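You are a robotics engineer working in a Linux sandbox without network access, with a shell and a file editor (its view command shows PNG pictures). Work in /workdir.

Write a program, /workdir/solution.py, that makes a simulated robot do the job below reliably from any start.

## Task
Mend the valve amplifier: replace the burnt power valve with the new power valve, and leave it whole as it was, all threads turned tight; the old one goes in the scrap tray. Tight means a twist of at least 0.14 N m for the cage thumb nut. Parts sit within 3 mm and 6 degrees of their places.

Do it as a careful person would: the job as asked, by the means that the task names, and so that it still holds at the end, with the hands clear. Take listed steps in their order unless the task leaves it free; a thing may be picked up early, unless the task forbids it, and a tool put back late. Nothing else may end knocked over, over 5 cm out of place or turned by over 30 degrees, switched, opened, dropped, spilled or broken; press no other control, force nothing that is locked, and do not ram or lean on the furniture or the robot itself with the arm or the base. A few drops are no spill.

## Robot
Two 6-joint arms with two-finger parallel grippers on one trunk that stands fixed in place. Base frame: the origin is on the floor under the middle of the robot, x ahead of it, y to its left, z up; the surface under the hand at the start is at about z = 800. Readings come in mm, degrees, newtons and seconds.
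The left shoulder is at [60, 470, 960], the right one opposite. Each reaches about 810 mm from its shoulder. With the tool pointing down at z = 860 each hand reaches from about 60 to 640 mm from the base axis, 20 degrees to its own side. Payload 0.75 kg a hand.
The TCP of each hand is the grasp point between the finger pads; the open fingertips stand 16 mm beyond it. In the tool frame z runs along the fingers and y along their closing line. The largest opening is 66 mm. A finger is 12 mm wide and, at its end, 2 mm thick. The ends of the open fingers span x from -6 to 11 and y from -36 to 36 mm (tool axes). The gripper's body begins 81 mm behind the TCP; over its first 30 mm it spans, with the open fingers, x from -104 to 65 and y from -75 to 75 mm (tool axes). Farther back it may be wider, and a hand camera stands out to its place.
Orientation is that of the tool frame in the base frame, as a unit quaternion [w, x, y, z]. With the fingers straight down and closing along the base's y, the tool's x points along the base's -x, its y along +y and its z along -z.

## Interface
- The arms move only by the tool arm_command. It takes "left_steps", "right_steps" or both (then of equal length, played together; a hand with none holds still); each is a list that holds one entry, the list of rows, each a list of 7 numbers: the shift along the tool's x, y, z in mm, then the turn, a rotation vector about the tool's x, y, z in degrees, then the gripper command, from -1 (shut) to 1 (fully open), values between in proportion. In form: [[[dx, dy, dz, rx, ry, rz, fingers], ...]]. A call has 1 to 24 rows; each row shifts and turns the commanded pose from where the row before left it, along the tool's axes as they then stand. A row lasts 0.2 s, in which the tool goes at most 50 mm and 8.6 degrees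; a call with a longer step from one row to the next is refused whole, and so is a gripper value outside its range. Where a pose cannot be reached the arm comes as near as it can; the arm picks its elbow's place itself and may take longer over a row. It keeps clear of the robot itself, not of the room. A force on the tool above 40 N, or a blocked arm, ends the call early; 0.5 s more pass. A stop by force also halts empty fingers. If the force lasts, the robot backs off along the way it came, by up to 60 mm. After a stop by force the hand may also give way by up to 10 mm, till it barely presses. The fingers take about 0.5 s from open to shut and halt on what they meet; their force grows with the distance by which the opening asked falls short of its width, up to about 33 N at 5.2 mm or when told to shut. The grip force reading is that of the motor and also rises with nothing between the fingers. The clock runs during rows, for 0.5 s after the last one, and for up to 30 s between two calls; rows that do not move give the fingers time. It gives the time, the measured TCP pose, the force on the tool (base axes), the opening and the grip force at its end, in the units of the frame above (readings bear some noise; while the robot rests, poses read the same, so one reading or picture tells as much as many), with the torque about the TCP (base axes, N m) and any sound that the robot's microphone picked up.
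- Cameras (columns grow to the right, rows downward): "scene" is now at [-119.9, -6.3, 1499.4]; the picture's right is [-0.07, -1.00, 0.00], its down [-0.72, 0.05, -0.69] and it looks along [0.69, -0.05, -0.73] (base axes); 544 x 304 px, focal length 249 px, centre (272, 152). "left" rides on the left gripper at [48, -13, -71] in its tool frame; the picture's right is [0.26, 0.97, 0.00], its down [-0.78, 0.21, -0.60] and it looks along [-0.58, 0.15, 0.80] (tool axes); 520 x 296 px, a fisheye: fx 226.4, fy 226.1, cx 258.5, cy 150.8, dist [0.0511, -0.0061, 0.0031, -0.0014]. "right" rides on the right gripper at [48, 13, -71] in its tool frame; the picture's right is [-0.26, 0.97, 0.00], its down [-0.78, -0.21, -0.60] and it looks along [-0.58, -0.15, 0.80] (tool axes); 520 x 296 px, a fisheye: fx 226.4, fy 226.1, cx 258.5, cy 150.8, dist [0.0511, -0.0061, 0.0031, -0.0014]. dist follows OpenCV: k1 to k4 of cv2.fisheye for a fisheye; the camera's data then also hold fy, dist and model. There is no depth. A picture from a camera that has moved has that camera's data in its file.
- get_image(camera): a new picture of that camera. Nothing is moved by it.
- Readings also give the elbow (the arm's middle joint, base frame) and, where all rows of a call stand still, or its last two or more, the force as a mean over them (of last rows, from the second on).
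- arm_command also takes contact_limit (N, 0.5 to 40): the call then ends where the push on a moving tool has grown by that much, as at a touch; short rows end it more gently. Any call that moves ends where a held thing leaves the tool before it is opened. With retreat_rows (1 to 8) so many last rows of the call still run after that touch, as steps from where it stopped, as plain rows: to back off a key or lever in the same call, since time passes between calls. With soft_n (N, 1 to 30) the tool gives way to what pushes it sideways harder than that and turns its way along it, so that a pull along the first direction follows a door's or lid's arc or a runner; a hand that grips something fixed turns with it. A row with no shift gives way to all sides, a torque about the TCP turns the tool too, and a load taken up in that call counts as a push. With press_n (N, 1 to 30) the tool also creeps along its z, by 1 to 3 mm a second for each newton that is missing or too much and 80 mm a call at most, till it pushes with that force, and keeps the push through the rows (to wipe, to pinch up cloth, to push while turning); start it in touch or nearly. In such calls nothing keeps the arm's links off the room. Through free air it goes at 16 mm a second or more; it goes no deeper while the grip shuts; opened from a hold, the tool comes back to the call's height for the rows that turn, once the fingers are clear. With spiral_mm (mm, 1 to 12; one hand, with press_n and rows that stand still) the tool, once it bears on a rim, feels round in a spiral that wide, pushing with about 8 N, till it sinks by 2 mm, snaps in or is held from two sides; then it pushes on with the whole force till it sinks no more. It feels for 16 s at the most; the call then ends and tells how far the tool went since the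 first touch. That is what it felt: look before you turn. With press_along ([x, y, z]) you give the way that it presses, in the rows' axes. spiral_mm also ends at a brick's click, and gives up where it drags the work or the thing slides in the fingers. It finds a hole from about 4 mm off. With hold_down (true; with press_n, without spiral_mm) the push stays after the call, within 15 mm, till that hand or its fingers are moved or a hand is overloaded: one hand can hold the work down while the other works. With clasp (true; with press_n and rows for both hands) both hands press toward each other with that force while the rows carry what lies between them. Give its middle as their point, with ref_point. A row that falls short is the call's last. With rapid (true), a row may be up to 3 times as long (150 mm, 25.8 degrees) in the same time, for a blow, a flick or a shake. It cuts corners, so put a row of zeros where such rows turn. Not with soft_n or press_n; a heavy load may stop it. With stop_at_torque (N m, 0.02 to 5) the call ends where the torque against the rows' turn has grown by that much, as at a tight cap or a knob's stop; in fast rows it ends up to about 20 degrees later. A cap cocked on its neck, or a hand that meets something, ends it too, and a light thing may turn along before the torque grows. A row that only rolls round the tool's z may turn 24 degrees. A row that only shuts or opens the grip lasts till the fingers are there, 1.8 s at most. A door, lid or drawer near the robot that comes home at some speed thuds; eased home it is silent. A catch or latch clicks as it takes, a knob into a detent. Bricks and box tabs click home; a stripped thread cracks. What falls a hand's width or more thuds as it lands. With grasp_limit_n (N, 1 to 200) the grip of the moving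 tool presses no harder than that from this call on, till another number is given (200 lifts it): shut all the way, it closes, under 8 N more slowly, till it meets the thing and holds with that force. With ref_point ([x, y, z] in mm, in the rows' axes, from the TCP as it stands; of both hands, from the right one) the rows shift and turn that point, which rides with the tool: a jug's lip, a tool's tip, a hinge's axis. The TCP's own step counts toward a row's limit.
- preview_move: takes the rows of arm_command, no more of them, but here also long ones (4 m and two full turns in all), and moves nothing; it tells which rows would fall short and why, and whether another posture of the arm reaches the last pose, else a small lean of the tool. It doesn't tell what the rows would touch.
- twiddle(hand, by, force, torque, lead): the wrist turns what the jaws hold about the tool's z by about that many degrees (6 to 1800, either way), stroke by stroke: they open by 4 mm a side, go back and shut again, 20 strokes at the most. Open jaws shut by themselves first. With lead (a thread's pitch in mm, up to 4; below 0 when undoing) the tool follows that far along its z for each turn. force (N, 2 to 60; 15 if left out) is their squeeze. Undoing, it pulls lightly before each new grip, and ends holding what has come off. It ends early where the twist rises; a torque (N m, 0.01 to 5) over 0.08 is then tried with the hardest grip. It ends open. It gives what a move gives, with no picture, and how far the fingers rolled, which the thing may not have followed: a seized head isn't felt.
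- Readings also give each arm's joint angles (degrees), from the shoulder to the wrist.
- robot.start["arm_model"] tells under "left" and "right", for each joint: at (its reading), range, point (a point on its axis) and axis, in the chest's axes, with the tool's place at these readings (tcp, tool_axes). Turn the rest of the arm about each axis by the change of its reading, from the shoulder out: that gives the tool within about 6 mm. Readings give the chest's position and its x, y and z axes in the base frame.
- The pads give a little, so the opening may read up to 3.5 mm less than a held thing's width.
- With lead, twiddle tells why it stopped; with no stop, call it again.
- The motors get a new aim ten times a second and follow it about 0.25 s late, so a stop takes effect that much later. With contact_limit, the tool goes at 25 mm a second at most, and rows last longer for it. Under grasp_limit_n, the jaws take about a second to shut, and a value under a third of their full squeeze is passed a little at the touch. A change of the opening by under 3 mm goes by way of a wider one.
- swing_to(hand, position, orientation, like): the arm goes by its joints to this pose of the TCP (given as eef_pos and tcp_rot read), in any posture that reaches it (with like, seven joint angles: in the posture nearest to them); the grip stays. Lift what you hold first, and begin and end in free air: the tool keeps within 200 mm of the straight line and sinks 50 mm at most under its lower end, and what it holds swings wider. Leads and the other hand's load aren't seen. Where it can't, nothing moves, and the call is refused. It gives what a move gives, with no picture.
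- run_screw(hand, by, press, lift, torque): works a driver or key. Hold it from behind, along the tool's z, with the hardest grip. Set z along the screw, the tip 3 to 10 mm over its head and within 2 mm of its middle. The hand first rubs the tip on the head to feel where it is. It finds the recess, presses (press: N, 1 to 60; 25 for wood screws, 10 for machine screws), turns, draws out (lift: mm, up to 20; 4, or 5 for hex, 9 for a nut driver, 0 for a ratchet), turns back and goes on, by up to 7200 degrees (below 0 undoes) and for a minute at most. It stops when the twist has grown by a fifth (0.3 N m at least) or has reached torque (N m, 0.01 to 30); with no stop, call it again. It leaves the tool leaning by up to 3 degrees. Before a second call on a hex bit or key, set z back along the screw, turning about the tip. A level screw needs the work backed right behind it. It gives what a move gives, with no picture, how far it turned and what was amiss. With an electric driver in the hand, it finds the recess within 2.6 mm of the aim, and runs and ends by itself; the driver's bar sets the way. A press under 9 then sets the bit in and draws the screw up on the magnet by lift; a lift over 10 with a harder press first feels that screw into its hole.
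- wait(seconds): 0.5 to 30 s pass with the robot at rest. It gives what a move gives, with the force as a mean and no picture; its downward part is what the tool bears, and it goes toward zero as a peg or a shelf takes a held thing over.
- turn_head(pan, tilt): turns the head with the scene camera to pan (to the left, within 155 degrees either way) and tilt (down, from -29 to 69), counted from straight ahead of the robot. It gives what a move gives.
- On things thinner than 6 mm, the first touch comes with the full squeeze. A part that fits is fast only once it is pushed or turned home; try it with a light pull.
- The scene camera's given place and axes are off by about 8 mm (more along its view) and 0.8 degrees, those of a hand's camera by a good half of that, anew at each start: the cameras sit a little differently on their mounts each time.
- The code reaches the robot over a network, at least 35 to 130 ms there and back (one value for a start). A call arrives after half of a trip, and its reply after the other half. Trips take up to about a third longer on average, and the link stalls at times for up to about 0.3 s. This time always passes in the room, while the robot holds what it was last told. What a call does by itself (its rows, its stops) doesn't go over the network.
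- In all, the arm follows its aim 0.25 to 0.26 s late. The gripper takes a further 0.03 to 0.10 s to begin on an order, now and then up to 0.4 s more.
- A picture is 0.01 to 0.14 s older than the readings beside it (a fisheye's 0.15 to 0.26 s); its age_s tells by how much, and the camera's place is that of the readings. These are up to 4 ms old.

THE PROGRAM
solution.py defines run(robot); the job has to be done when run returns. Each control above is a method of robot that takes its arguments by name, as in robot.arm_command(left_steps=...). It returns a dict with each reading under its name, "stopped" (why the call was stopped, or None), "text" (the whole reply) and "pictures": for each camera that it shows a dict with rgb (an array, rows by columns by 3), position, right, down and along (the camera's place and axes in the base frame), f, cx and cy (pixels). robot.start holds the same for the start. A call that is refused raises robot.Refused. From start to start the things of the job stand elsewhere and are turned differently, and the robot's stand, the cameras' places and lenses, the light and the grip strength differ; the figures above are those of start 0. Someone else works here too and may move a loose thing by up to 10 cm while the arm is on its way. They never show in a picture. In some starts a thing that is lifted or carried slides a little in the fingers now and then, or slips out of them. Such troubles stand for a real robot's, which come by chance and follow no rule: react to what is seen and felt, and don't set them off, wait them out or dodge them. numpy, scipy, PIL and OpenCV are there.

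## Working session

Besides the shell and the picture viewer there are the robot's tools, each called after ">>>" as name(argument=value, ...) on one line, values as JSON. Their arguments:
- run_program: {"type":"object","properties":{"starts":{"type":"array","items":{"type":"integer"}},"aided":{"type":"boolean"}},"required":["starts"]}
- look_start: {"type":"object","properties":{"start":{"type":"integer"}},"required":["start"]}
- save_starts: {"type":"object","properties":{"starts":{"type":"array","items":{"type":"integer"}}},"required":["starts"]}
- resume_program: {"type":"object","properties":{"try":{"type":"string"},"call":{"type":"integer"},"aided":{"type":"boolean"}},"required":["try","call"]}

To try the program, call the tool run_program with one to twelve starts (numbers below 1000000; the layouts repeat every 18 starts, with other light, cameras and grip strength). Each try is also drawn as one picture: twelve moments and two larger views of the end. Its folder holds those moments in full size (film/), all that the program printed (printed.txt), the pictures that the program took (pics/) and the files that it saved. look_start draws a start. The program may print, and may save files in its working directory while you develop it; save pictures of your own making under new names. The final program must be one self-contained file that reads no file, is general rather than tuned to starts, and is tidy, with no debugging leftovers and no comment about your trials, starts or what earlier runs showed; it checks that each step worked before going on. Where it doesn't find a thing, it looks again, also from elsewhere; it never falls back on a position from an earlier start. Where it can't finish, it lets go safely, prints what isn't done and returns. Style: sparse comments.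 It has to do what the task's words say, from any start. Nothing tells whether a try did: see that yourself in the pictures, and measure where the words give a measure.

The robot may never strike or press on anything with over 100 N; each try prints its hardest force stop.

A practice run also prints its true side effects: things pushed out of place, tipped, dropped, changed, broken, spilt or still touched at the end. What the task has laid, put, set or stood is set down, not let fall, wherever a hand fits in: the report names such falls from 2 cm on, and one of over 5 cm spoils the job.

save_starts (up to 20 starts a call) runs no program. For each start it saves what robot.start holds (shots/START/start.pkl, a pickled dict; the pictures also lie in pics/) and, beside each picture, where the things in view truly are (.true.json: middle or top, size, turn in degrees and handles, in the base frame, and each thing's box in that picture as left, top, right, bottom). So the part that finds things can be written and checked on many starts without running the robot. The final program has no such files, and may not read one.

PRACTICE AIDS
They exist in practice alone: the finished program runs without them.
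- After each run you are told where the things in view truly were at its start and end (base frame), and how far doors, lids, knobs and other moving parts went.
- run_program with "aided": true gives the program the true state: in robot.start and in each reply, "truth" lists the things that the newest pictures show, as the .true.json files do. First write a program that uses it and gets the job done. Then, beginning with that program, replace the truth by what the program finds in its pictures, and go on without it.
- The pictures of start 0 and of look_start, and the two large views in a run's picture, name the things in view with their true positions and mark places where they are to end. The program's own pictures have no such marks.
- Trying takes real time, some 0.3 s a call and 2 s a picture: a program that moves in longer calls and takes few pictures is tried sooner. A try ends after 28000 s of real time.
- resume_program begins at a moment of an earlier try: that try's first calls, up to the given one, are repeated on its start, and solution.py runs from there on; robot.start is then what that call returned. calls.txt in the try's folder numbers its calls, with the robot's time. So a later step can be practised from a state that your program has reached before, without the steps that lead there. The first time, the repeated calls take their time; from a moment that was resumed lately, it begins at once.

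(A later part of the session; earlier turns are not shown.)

View /workdir/tmp/a.png

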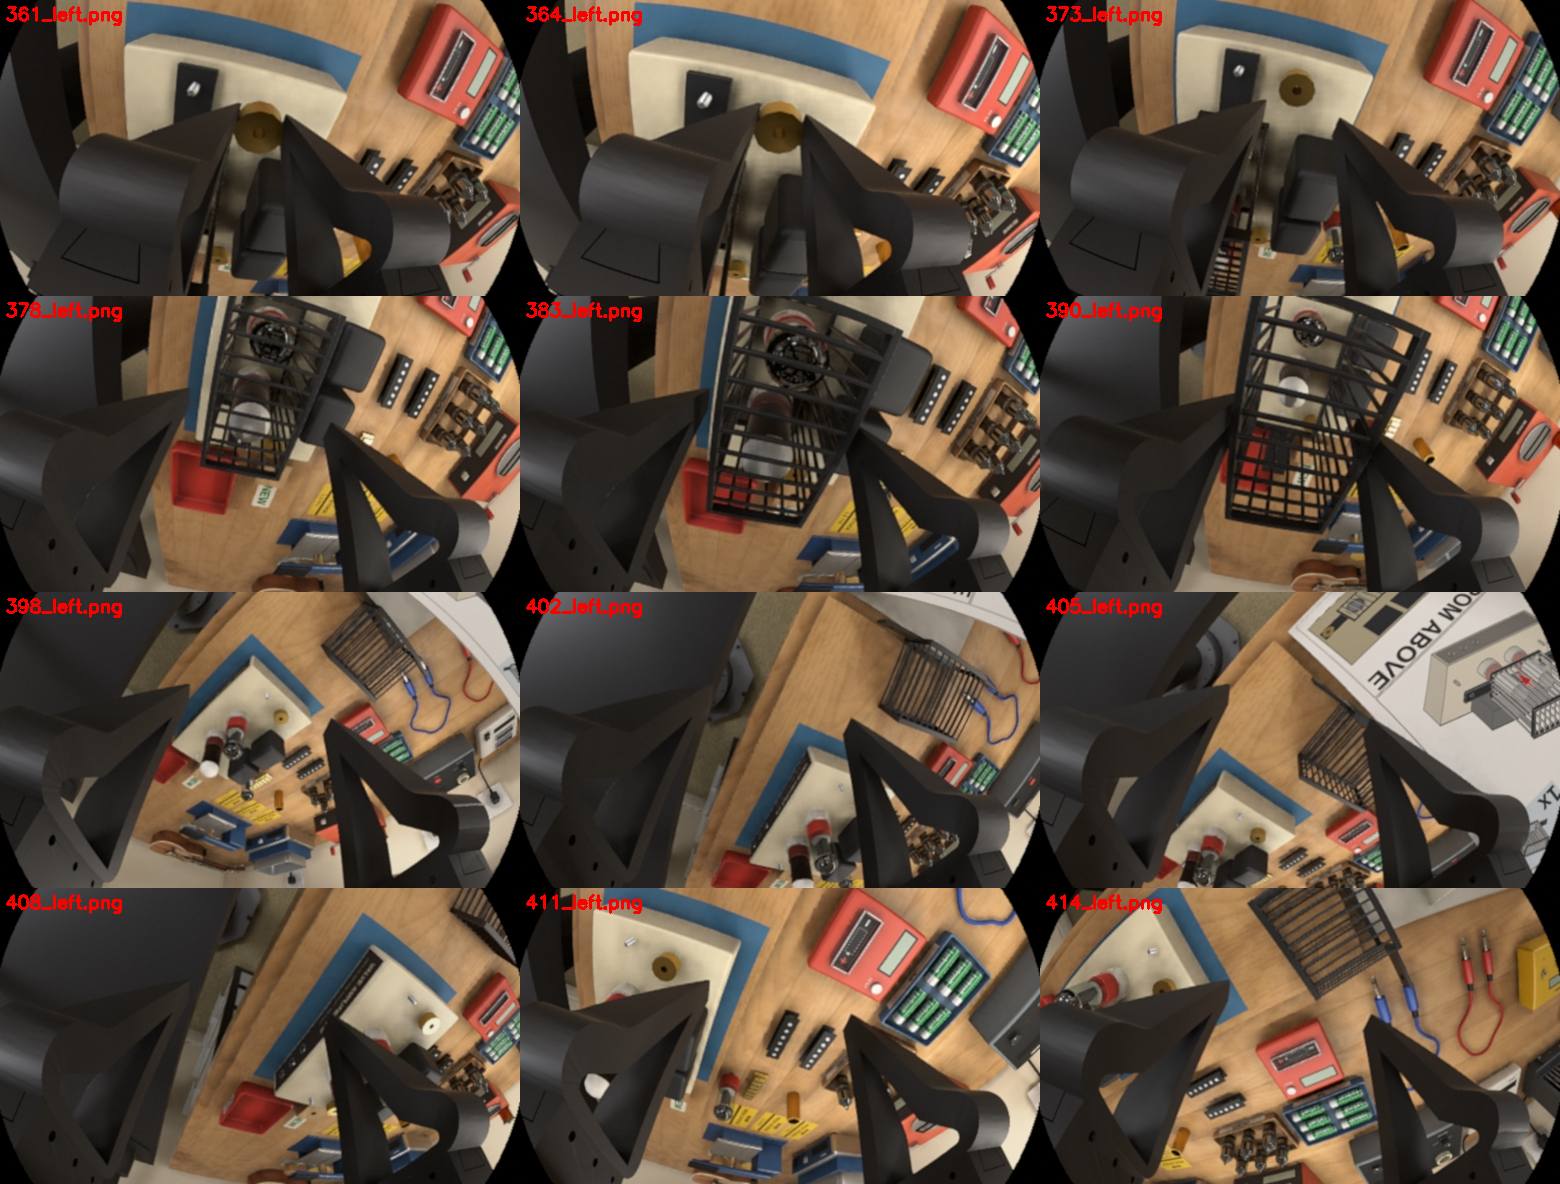

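>>> run_program(starts=[2533,2552,2571,2590,2609,2628])

```text
start 2533: the program ran to its end; ended at 1816 s after 845 calls; force stops 0; side effects: none; picture: runs/062_start2533/film.png
truly, at the start (base frame, mm): valve cage middle [355.0, 80.0, 900.0], turned -90.0 degrees; power valve middle [355.0, 107.0, 895.0], turned -90.0 degrees; power valve middle [482.0, 9.0, 839.0], turned 127.0 degrees; cage thumb nut middle [355.0, 168.0, 864.0], turned -90.0 degrees; cage thumb nut middle [355.0, -8.0, 864.0], turned -90.0 degrees; burnt power valve middle [355.0, 53.0, 895.0], turned -90.0 degrees; scrap tray top [320.0, -120.0, 813.0], turned -90.0 degrees; scrap tray middle [320.0, -120.0, 821.0], turned -90.0 degrees; valve amplifier middle [375.0, 80.0, 854.0], turned -90.0 degrees; cell tester middle [550.0, 230.0, 814.0], turned -90.0 degrees; jack plug middle [518.0, 350.0, 807.0], turned -90.0 degrees; cell tester test button middle [577.0, 202.0, 824.0], slid to -0.0 (shut 0.0, open 3.0); jack plug middle [518.0, 390.0, 807.0], turned -90.0 degrees; amplifier service board middle [360.0, 80.0, 812.0], turned -90.0 degrees; pickup bobbin middle [525.0, 90.0, 807.0], turned -87.0 degrees; rechargeable cell middle [638.0, 260.0, 811.0], turned -90.0 degrees
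truly, at the end (base frame, mm): valve cage middle [353.0, 80.0, 900.0], turned -91.0 degrees; power valve middle [354.0, 107.0, 895.0], turned -91.0 degrees; power valve middle [353.0, 53.0, 895.0], turned 156.0 degrees; cage thumb nut middle [355.0, 168.0, 864.0], turned -25.0 degrees; cage thumb nut middle [352.0, -8.0, 864.0], turned -76.0 degrees; burnt power valve middle [324.0, -120.0, 827.0], turned -179.0 degrees; scrap tray top [321.0, -120.0, 813.0], turned -90.0 degrees; amplifier leaflet middle [346.0, 594.0, 933.0], turned -89.0 degrees; scrap tray middle [321.0, -120.0, 821.0], turned -90.0 degrees; pick punch lever middle [553.0, -250.0, 880.0], turned to -0.0 degrees (shut 0.0, open 10.0); valve amplifier middle [374.0, 80.0, 854.0], turned -91.0 degrees; jack plug middle [518.0, 390.0, 807.0], turned -90.0 degrees; jack plug middle [518.0, 350.0, 807.0], turned -90.0 degrees; felt polishing pad middle [550.0, -380.0, 820.0], turned -90.0 degrees
truly, parts that move: cell tester test button slides from 0 (shut) to 3 (open) mm: -0 at the start, -0 to -0 on the way, -0 at the end; pick punch lever turns from 0 (shut) to 10 (open) degrees: -0 at the start, -0 to -0 on the way, -0 at the end
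A thumb nut is tight, at 0.31 N m.
A thumb nut is tight, at 0.27 N m.

start 2552: the program ran to its end; ended at 1580 s after 735 calls; force stops 0; side effects: none; picture: runs/062_start2552/film.png
truly, at the start (base frame, mm): valve cage middle [355.0, 30.0, 900.0], turned -90.0 degrees; power valve middle [355.0, 57.0, 895.0], turned -90.0 degrees; power valve middle [271.0, -18.0, 824.0], turned 16.0 degrees; cage thumb nut middle [355.0, 118.0, 864.0], turned -90.0 degrees; cage thumb nut middle [355.0, -58.0, 864.0], turned -90.0 degrees; burnt power valve middle [355.0, 3.0, 895.0], turned -90.0 degrees; scrap tray top [320.0, -170.0, 813.0], turned -90.0 degrees; valve amplifier middle [375.0, 30.0, 854.0], turned -90.0 degrees; amplifier service board middle [360.0, 30.0, 812.0], turned -90.0 degrees; scrap tray middle [320.0, -170.0, 821.0], turned -90.0 degrees; cell tester middle [550.0, 180.0, 814.0], turned -90.0 degrees; pickup bobbin middle [525.0, 40.0, 807.0], turned -87.0 degrees; jack plug middle [518.0, 300.0, 807.0], turned -90.0 degrees; pick punch lever middle [553.0, -300.0, 880.0], turned to -0.0 degrees (shut 0.0, open 10.0); pickup bobbin middle [575.0, 40.0, 807.0], turned -88.0 degrees; jack plug middle [518.0, 340.0, 807.0], turned -90.0 degrees
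truly, at the end (base frame, mm): valve cage middle [355.0, 30.0, 900.0], turned -89.0 degrees; power valve middle [354.0, 57.0, 895.0], turned -89.0 degrees; power valve middle [355.0, 3.0, 895.0], turned 65.0 degrees; cage thumb nut middle [353.0, 118.0, 864.0], turned -104.0 degrees; cage thumb nut middle [355.0, -58.0, 864.0], turned -138.0 degrees; burnt power valve middle [327.0, -170.0, 827.0], turned 178.0 degrees; scrap tray top [320.0, -170.0, 813.0], turned -90.0 degrees; amplifier leaflet middle [360.0, 566.0, 933.0], turned -88.0 degrees; scrap tray middle [320.0, -170.0, 821.0], turned -90.0 degrees; pick punch lever middle [553.0, -300.0, 880.0], turned to -0.0 degrees (shut 0.0, open 10.0); jack plug middle [518.0, 340.0, 807.0], turned -90.0 degrees
truly, parts that move: pick punch lever turns from 0 (shut) to 10 (open) degrees: -0 at the start, -0 to -0 on the way, -0 at the end; cell tester test button slides from 0 (shut) to 3 (open) mm: -0 at the start, -0 to -0 on the way, -0 at the end
A thumb nut is tight, at 0.30 N m.
A thumb nut is tight, at 0.34 N m.

start 2571: the program ran to its end; ended at 1738 s after 790 calls; force stops 0; side effects: none; picture: runs/062_start2571/film.png
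truly, at the start (base frame, mm): valve cage middle [405.0, 30.0, 900.0], turned -90.0 degrees; power valve middle [405.0, 57.0, 895.0], turned -90.0 degrees; power valve middle [318.0, 157.0, 823.0], turned -91.0 degrees; cage thumb nut middle [405.0, 118.0, 864.0], turned -90.0 degrees; cage thumb nut middle [405.0, -58.0, 864.0], turned -90.0 degrees; burnt power valve middle [405.0, 3.0, 895.0], turned -90.0 degrees; scrap tray top [370.0, -170.0, 813.0], turned -90.0 degrees; valve amplifier middle [425.0, 30.0, 854.0], turned -90.0 degrees; amplifier service board middle [410.0, 30.0, 812.0], turned -90.0 degrees; scrap tray middle [370.0, -170.0, 821.0], turned -90.0 degrees; cell tester middle [600.0, 180.0, 814.0], turned -90.0 degrees; pickup bobbin middle [575.0, 40.0, 807.0], turned -87.0 degrees; jack plug middle [568.0, 300.0, 807.0], turned -90.0 degrees; jack plug middle [568.0, 340.0, 807.0], turned -90.0 degrees; pickup bobbin middle [625.0, 40.0, 807.0], turned -88.0 degrees; guitar bridge middle [580.0, -75.0, 806.0], turned -90.0 degrees
truly, at the end (base frame, mm): valve cage middle [406.0, 30.0, 900.0], turned -88.0 degrees; power valve middle [404.0, 56.0, 895.0], turned -88.0 degrees; power valve middle [405.0, 2.0, 895.0], turned 102.0 degrees; cage thumb nut middle [402.0, 117.0, 864.0], turned -23.0 degrees; cage thumb nut middle [407.0, -59.0, 864.0], turned -111.0 degrees; burnt power valve middle [379.0, -166.0, 827.0], turned 179.0 degrees; scrap tray top [371.0, -170.0, 813.0], turned -90.0 degrees; amplifier leaflet middle [406.0, 541.0, 933.0], turned -88.0 degrees; scrap tray middle [371.0, -170.0, 821.0], turned -90.0 degrees
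truly, parts that move: pick punch lever turns from 0 (shut) to 10 (open) degrees: -0 at the start, -0 to -0 on the way, -0 at the end; cell tester test button slides from 0 (shut) to 3 (open) mm: -0 at the start, -0 to -0 on the way, -0 at the end; top spares drawers spares drawer slides from 0 (shut) to 328 (open) mm: 0 at the start, 0 to 0 on the way, 0 at the end
A thumb nut is tight, at 0.28 N m.
A thumb nut is tight, at 0.29 N m.

start 2590: the program ran to its end; ended at 1592 s after 770 calls; force stops 0; side effects: none; picture: runs/062_start2590/film.png
truly, at the start (base frame, mm): valve cage middle [355.0, 30.0, 900.0], turned -90.0 degrees; power valve middle [355.0, 57.0, 895.0], turned -90.0 degrees; power valve middle [505.0, -159.0, 839.0], turned 62.0 degrees; cage thumb nut middle [355.0, 118.0, 864.0], turned -90.0 degrees; cage thumb nut middle [355.0, -58.0, 864.0], turned -90.0 degrees; burnt power valve middle [355.0, 3.0, 895.0], turned -90.0 degrees; scrap tray top [320.0, -170.0, 813.0], turned -90.0 degrees; valve amplifier middle [375.0, 30.0, 854.0], turned -90.0 degrees; scrap tray middle [320.0, -170.0, 821.0], turned -90.0 degrees; amplifier service board middle [360.0, 30.0, 812.0], turned -90.0 degrees; pick punch lever middle [553.0, -300.0, 880.0], turned to -0.0 degrees (shut 0.0, open 10.0); plastic card middle [540.0, -190.0, 801.0], turned -89.0 degrees; guitar bridge middle [530.0, -75.0, 806.0], turned -90.0 degrees; pickup bobbin middle [525.0, 40.0, 807.0], turned -87.0 degrees; cell tester middle [550.0, 180.0, 814.0], turned -90.0 degrees; plastic card middle [605.0, -190.0, 801.0], turned -91.0 degrees
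truly, at the end (base frame, mm): valve cage middle [354.0, 30.0, 900.0], turned -90.0 degrees; power valve middle [354.0, 57.0, 895.0], turned -90.0 degrees; power valve middle [354.0, 3.0, 895.0], turned 85.0 degrees; cage thumb nut middle [354.0, 118.0, 864.0], turned -101.0 degrees; cage thumb nut middle [355.0, -58.0, 864.0], turned -123.0 degrees; burnt power valve middle [326.0, -169.0, 827.0], turned 178.0 degrees; scrap tray top [321.0, -170.0, 813.0], turned -90.0 degrees; amplifier leaflet middle [364.0, 549.0, 933.0], turned -90.0 degrees; scrap tray middle [321.0, -170.0, 821.0], turned -90.0 degrees; pick punch lever middle [553.0, -300.0, 880.0], turned to -0.0 degrees (shut 0.0, open 10.0)
truly, parts that move: pick punch lever turns from 0 (shut) to 10 (open) degrees: -0 at the start, -0 to -0 on the way, -0 at the end; cell tester test button slides from 0 (shut) to 3 (open) mm: -0 at the start, -0 to -0 on the way, -0 at the end
A thumb nut is tight, at 0.29 N m.
A thumb nut is tight, at 0.28 N m.

start 2609: the program ran to its end; ended at 1678 s after 810 calls; force stops 0; side effects: none; picture: runs/062_start2609/film.png
truly, at the start (base frame, mm): valve cage middle [355.0, -20.0, 900.0], turned -90.0 degrees; power valve middle [355.0, 7.0, 895.0], turned -90.0 degrees; power valve middle [460.0, -193.0, 824.0], turned -19.0 degrees; cage thumb nut middle [355.0, 68.0, 864.0], turned -90.0 degrees; cage thumb nut middle [355.0, -108.0, 864.0], turned -90.0 degrees; burnt power valve middle [355.0, -47.0, 895.0], turned -90.0 degrees; scrap tray top [321.0, -205.0, 813.0], turned 97.0 degrees; scrap tray middle [321.0, -205.0, 821.0], turned 97.0 degrees; valve amplifier middle [375.0, -20.0, 854.0], turned -90.0 degrees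; amplifier service board middle [360.0, -20.0, 812.0], turned -90.0 degrees; pick punch lever middle [553.0, -350.0, 880.0], turned to -0.0 degrees (shut 0.0, open 10.0); plastic card middle [540.0, -240.0, 801.0], turned -89.0 degrees; guitar bridge middle [530.0, -125.0, 806.0], turned -90.0 degrees; cell tester middle [550.0, 130.0, 814.0], turned -90.0 degrees; pickup bobbin middle [525.0, -10.0, 807.0], turned -87.0 degrees; brass slide middle [600.0, -125.0, 825.0], turned -90.0 degrees
truly, at the end (base frame, mm): valve cage middle [352.0, -19.0, 900.0], turned -90.0 degrees; power valve middle [352.0, 7.0, 895.0], turned -90.0 degrees; power valve middle [353.0, -47.0, 895.0], turned 109.0 degrees; cage thumb nut middle [352.0, 68.0, 864.0], turned -5.0 degrees; cage thumb nut middle [353.0, -108.0, 864.0], turned -92.0 degrees; burnt power valve middle [327.0, -203.0, 828.0], turned -174.0 degrees; scrap tray top [321.0, -205.0, 813.0], turned 97.0 degrees; amplifier leaflet middle [355.0, 493.0, 933.0], turned -90.0 degrees; scrap tray middle [321.0, -205.0, 821.0], turned 97.0 degrees; pick punch lever middle [553.0, -350.0, 880.0], turned to -0.0 degrees (shut 0.0, open 10.0); jack plug middle [518.0, 385.0, 807.0], turned -90.0 degrees; jack plug middle [518.0, 425.0, 807.0], turned -90.0 degrees
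truly, parts that move: pick punch lever turns from 0 (shut) to 10 (open) degrees: -0 at the start, -0 to -0 on the way, -0 at the end; cell tester test button slides from 0 (shut) to 3 (open) mm: -0 at the start, -0 to -0 on the way, -0 at the end
Trying again, as the new valve has moved.
A thumb nut is tight, at 0.30 N m.
A thumb nut is tight, at 0.29 N m.

start 2628: the program ran to its end; ended at 1668 s after 788 calls; force stops 0; side effects: none; picture: runs/062_start2628/film.png
truly, at the start (base frame, mm): valve cage middle [355.0, 80.0, 900.0], turned -90.0 degrees; power valve middle [355.0, 107.0, 895.0], turned -90.0 degrees; power valve middle [490.0, -143.0, 839.0], turned 159.0 degrees; cage thumb nut middle [355.0, 168.0, 864.0], turned -90.0 degrees; cage thumb nut middle [355.0, -8.0, 864.0], turned -90.0 degrees; burnt power valve middle [355.0, 53.0, 895.0], turned -90.0 degrees; scrap tray top [352.0, -142.0, 813.0], turned 121.0 degrees; valve amplifier middle [375.0, 80.0, 854.0], turned -90.0 degrees; scrap tray middle [352.0, -142.0, 821.0], turned 121.0 degrees; amplifier service board middle [360.0, 80.0, 812.0], turned -90.0 degrees; pick punch lever middle [553.0, -250.0, 880.0], turned to -0.0 degrees (shut 0.0, open 10.0); pickup bobbin middle [525.0, 90.0, 807.0], turned -87.0 degrees; plastic card middle [540.0, -140.0, 801.0], turned -89.0 degrees; cell tester middle [550.0, 230.0, 814.0], turned -90.0 degrees; guitar bridge middle [530.0, -25.0, 806.0], turned -90.0 degrees; pickup bobbin middle [575.0, 90.0, 807.0], turned -88.0 degrees
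truly, at the end (base frame, mm): valve cage middle [352.0, 79.0, 900.0], turned -89.0 degrees; power valve middle [352.0, 106.0, 895.0], turned -90.0 degrees; power valve middle [352.0, 52.0, 895.0], turned -178.0 degrees; cage thumb nut middle [351.0, 167.0, 864.0], turned -79.0 degrees; cage thumb nut middle [353.0, -9.0, 864.0], turned -78.0 degrees; burnt power valve middle [357.0, -140.0, 827.0], turned -152.0 degrees; scrap tray top [352.0, -142.0, 813.0], turned 120.0 degrees; amplifier leaflet middle [360.0, 581.0, 933.0], turned -92.0 degrees; scrap tray middle [352.0, -142.0, 821.0], turned 120.0 degrees; pick punch lever middle [553.0, -250.0, 880.0], turned to -0.0 degrees (shut 0.0, open 10.0); valve amplifier middle [372.0, 79.0, 854.0], turned -90.0 degrees; jack plug middle [518.0, 390.0, 807.0], turned -90.0 degrees; jack plug middle [518.0, 350.0, 807.0], turned -90.0 degrees
truly, parts that move: pick punch lever turns from 0 (shut) to 10 (open) degrees: -0 at the start, -0 to -0 on the way, -0 at the end; cell tester test button slides from 0 (shut) to 3 (open) mm: -0 at the start, -0 to -0 on the way, -0 at the end
A thumb nut is tight, at 0.30 N m.
A thumb nut is tight, at 0.29 N m.
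```

View /workdir/runs/062_start2609/film.png

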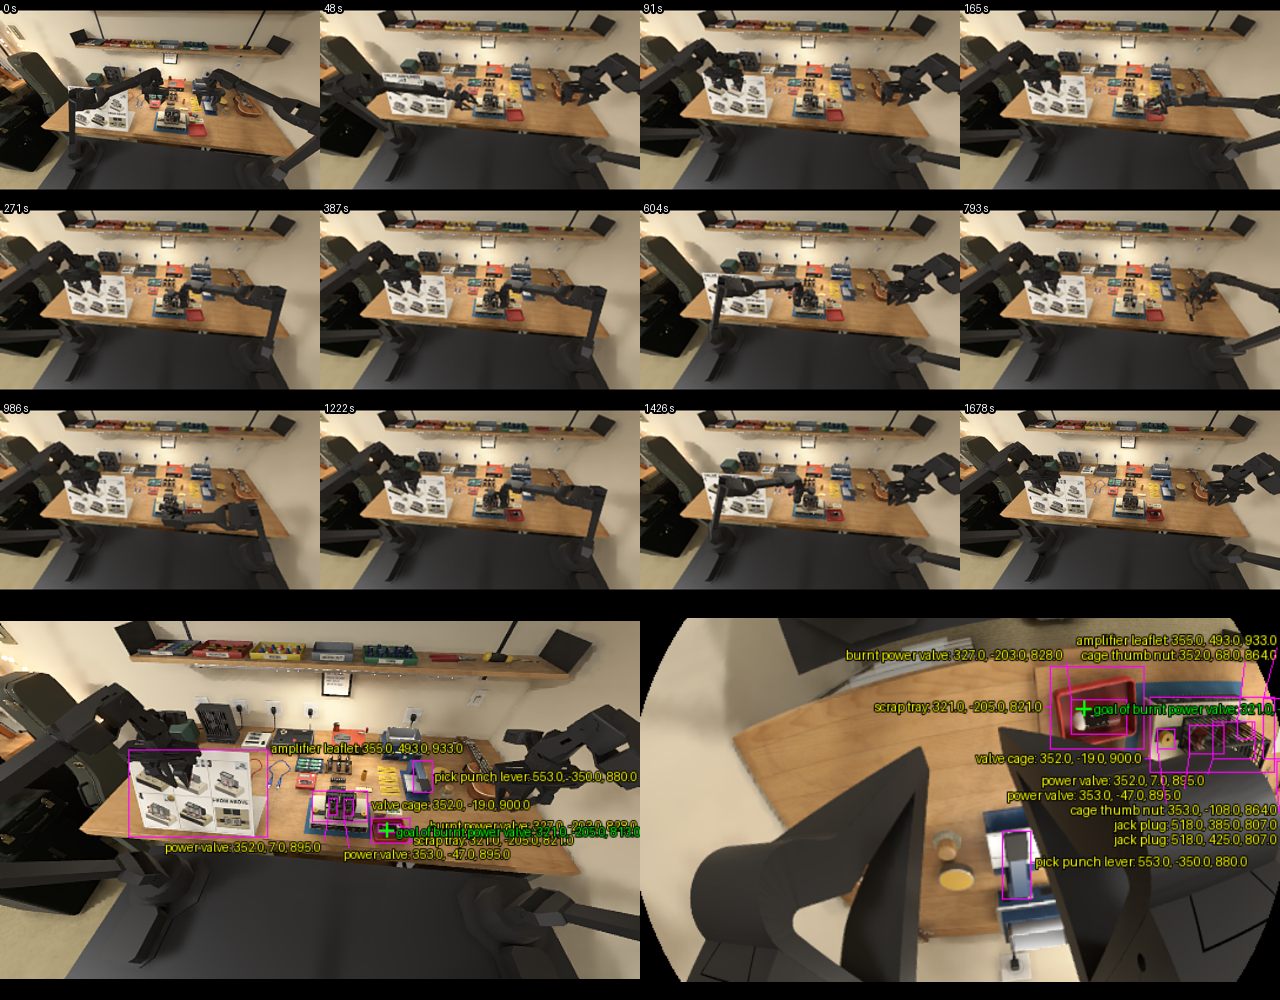

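```bash
cd /workdir; cmp solution.py runs/062_start2609/solution.py && cmp solution.py runs/061_start2305/solution.py && echo "same file as tested"; grep -n "#" solution.py | cut -c1-150; grep -n "print(" solution.py | cut -c1-140; grep -nE "open\(|pickle|truth|\.save|imwrite|resume" solution.py; cat runs/06[12]*/printed.txt | grep -o "0\.[0-9]* N m" | sort | sed -n '1p;$p'
```

```text
same file as tested
186:# Surface colours as bounds on (log brightness, log red/green, log blue/green), with bare wood at (0, 0.3, -0.4).
344:    # Against the mat an edge shows even in deep shade.
406:        # Close up, a pixel is finer than the shapes are known.
464:# Sizes in mm. The bench's frame has its origin on the floor under the cage, and its y along the row of valves.
468:RISE = 0.06  # of a thumb nut in one stroke
477:# The leaning leaflet, the punch, and the odds and ends behind the board.
483:# The robot's own platform and the arms' bases, in the base frame.
505:# The right hand's rail, body, motor, wrist and camera; the left hand is its mirror image.
510:# solids: what shows, the most telling first. hulls: the room that it takes. rests: how it can lie, flat or perched.
511:# turns: the turns about its z that leave it the same. grips: poses of the tool on it, each with a cost.
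512:# width, opening and force: of the fingers that take it. rise: how far it must go up to come free.
513:# spares: poorer grips, which will do to shift it but not to fit it.
661:    # The doubt about what has to be learnt: the joints' zeros, the arm's stand and the camera's mount.
680:        # The pose and the joint angles are both rounded; together they tell more than either.
1338:        # A nut is taken so turned that the hand's camera and motor keep clear of the cage.
1380:            # A tipped nut is set upright, or else on its side with its top facing away from the cage, for another grip.
1516:                print(f"A thumb nut is tight, at {torque:.2f} N m.")
1601:                print(f"Trying again, as {trouble}.")
1620:            print(f"Giving up, as {reason}. Not done: {'; '.join(name for name, _ in steps)}.")
0.25 N m
0.34 N m
```

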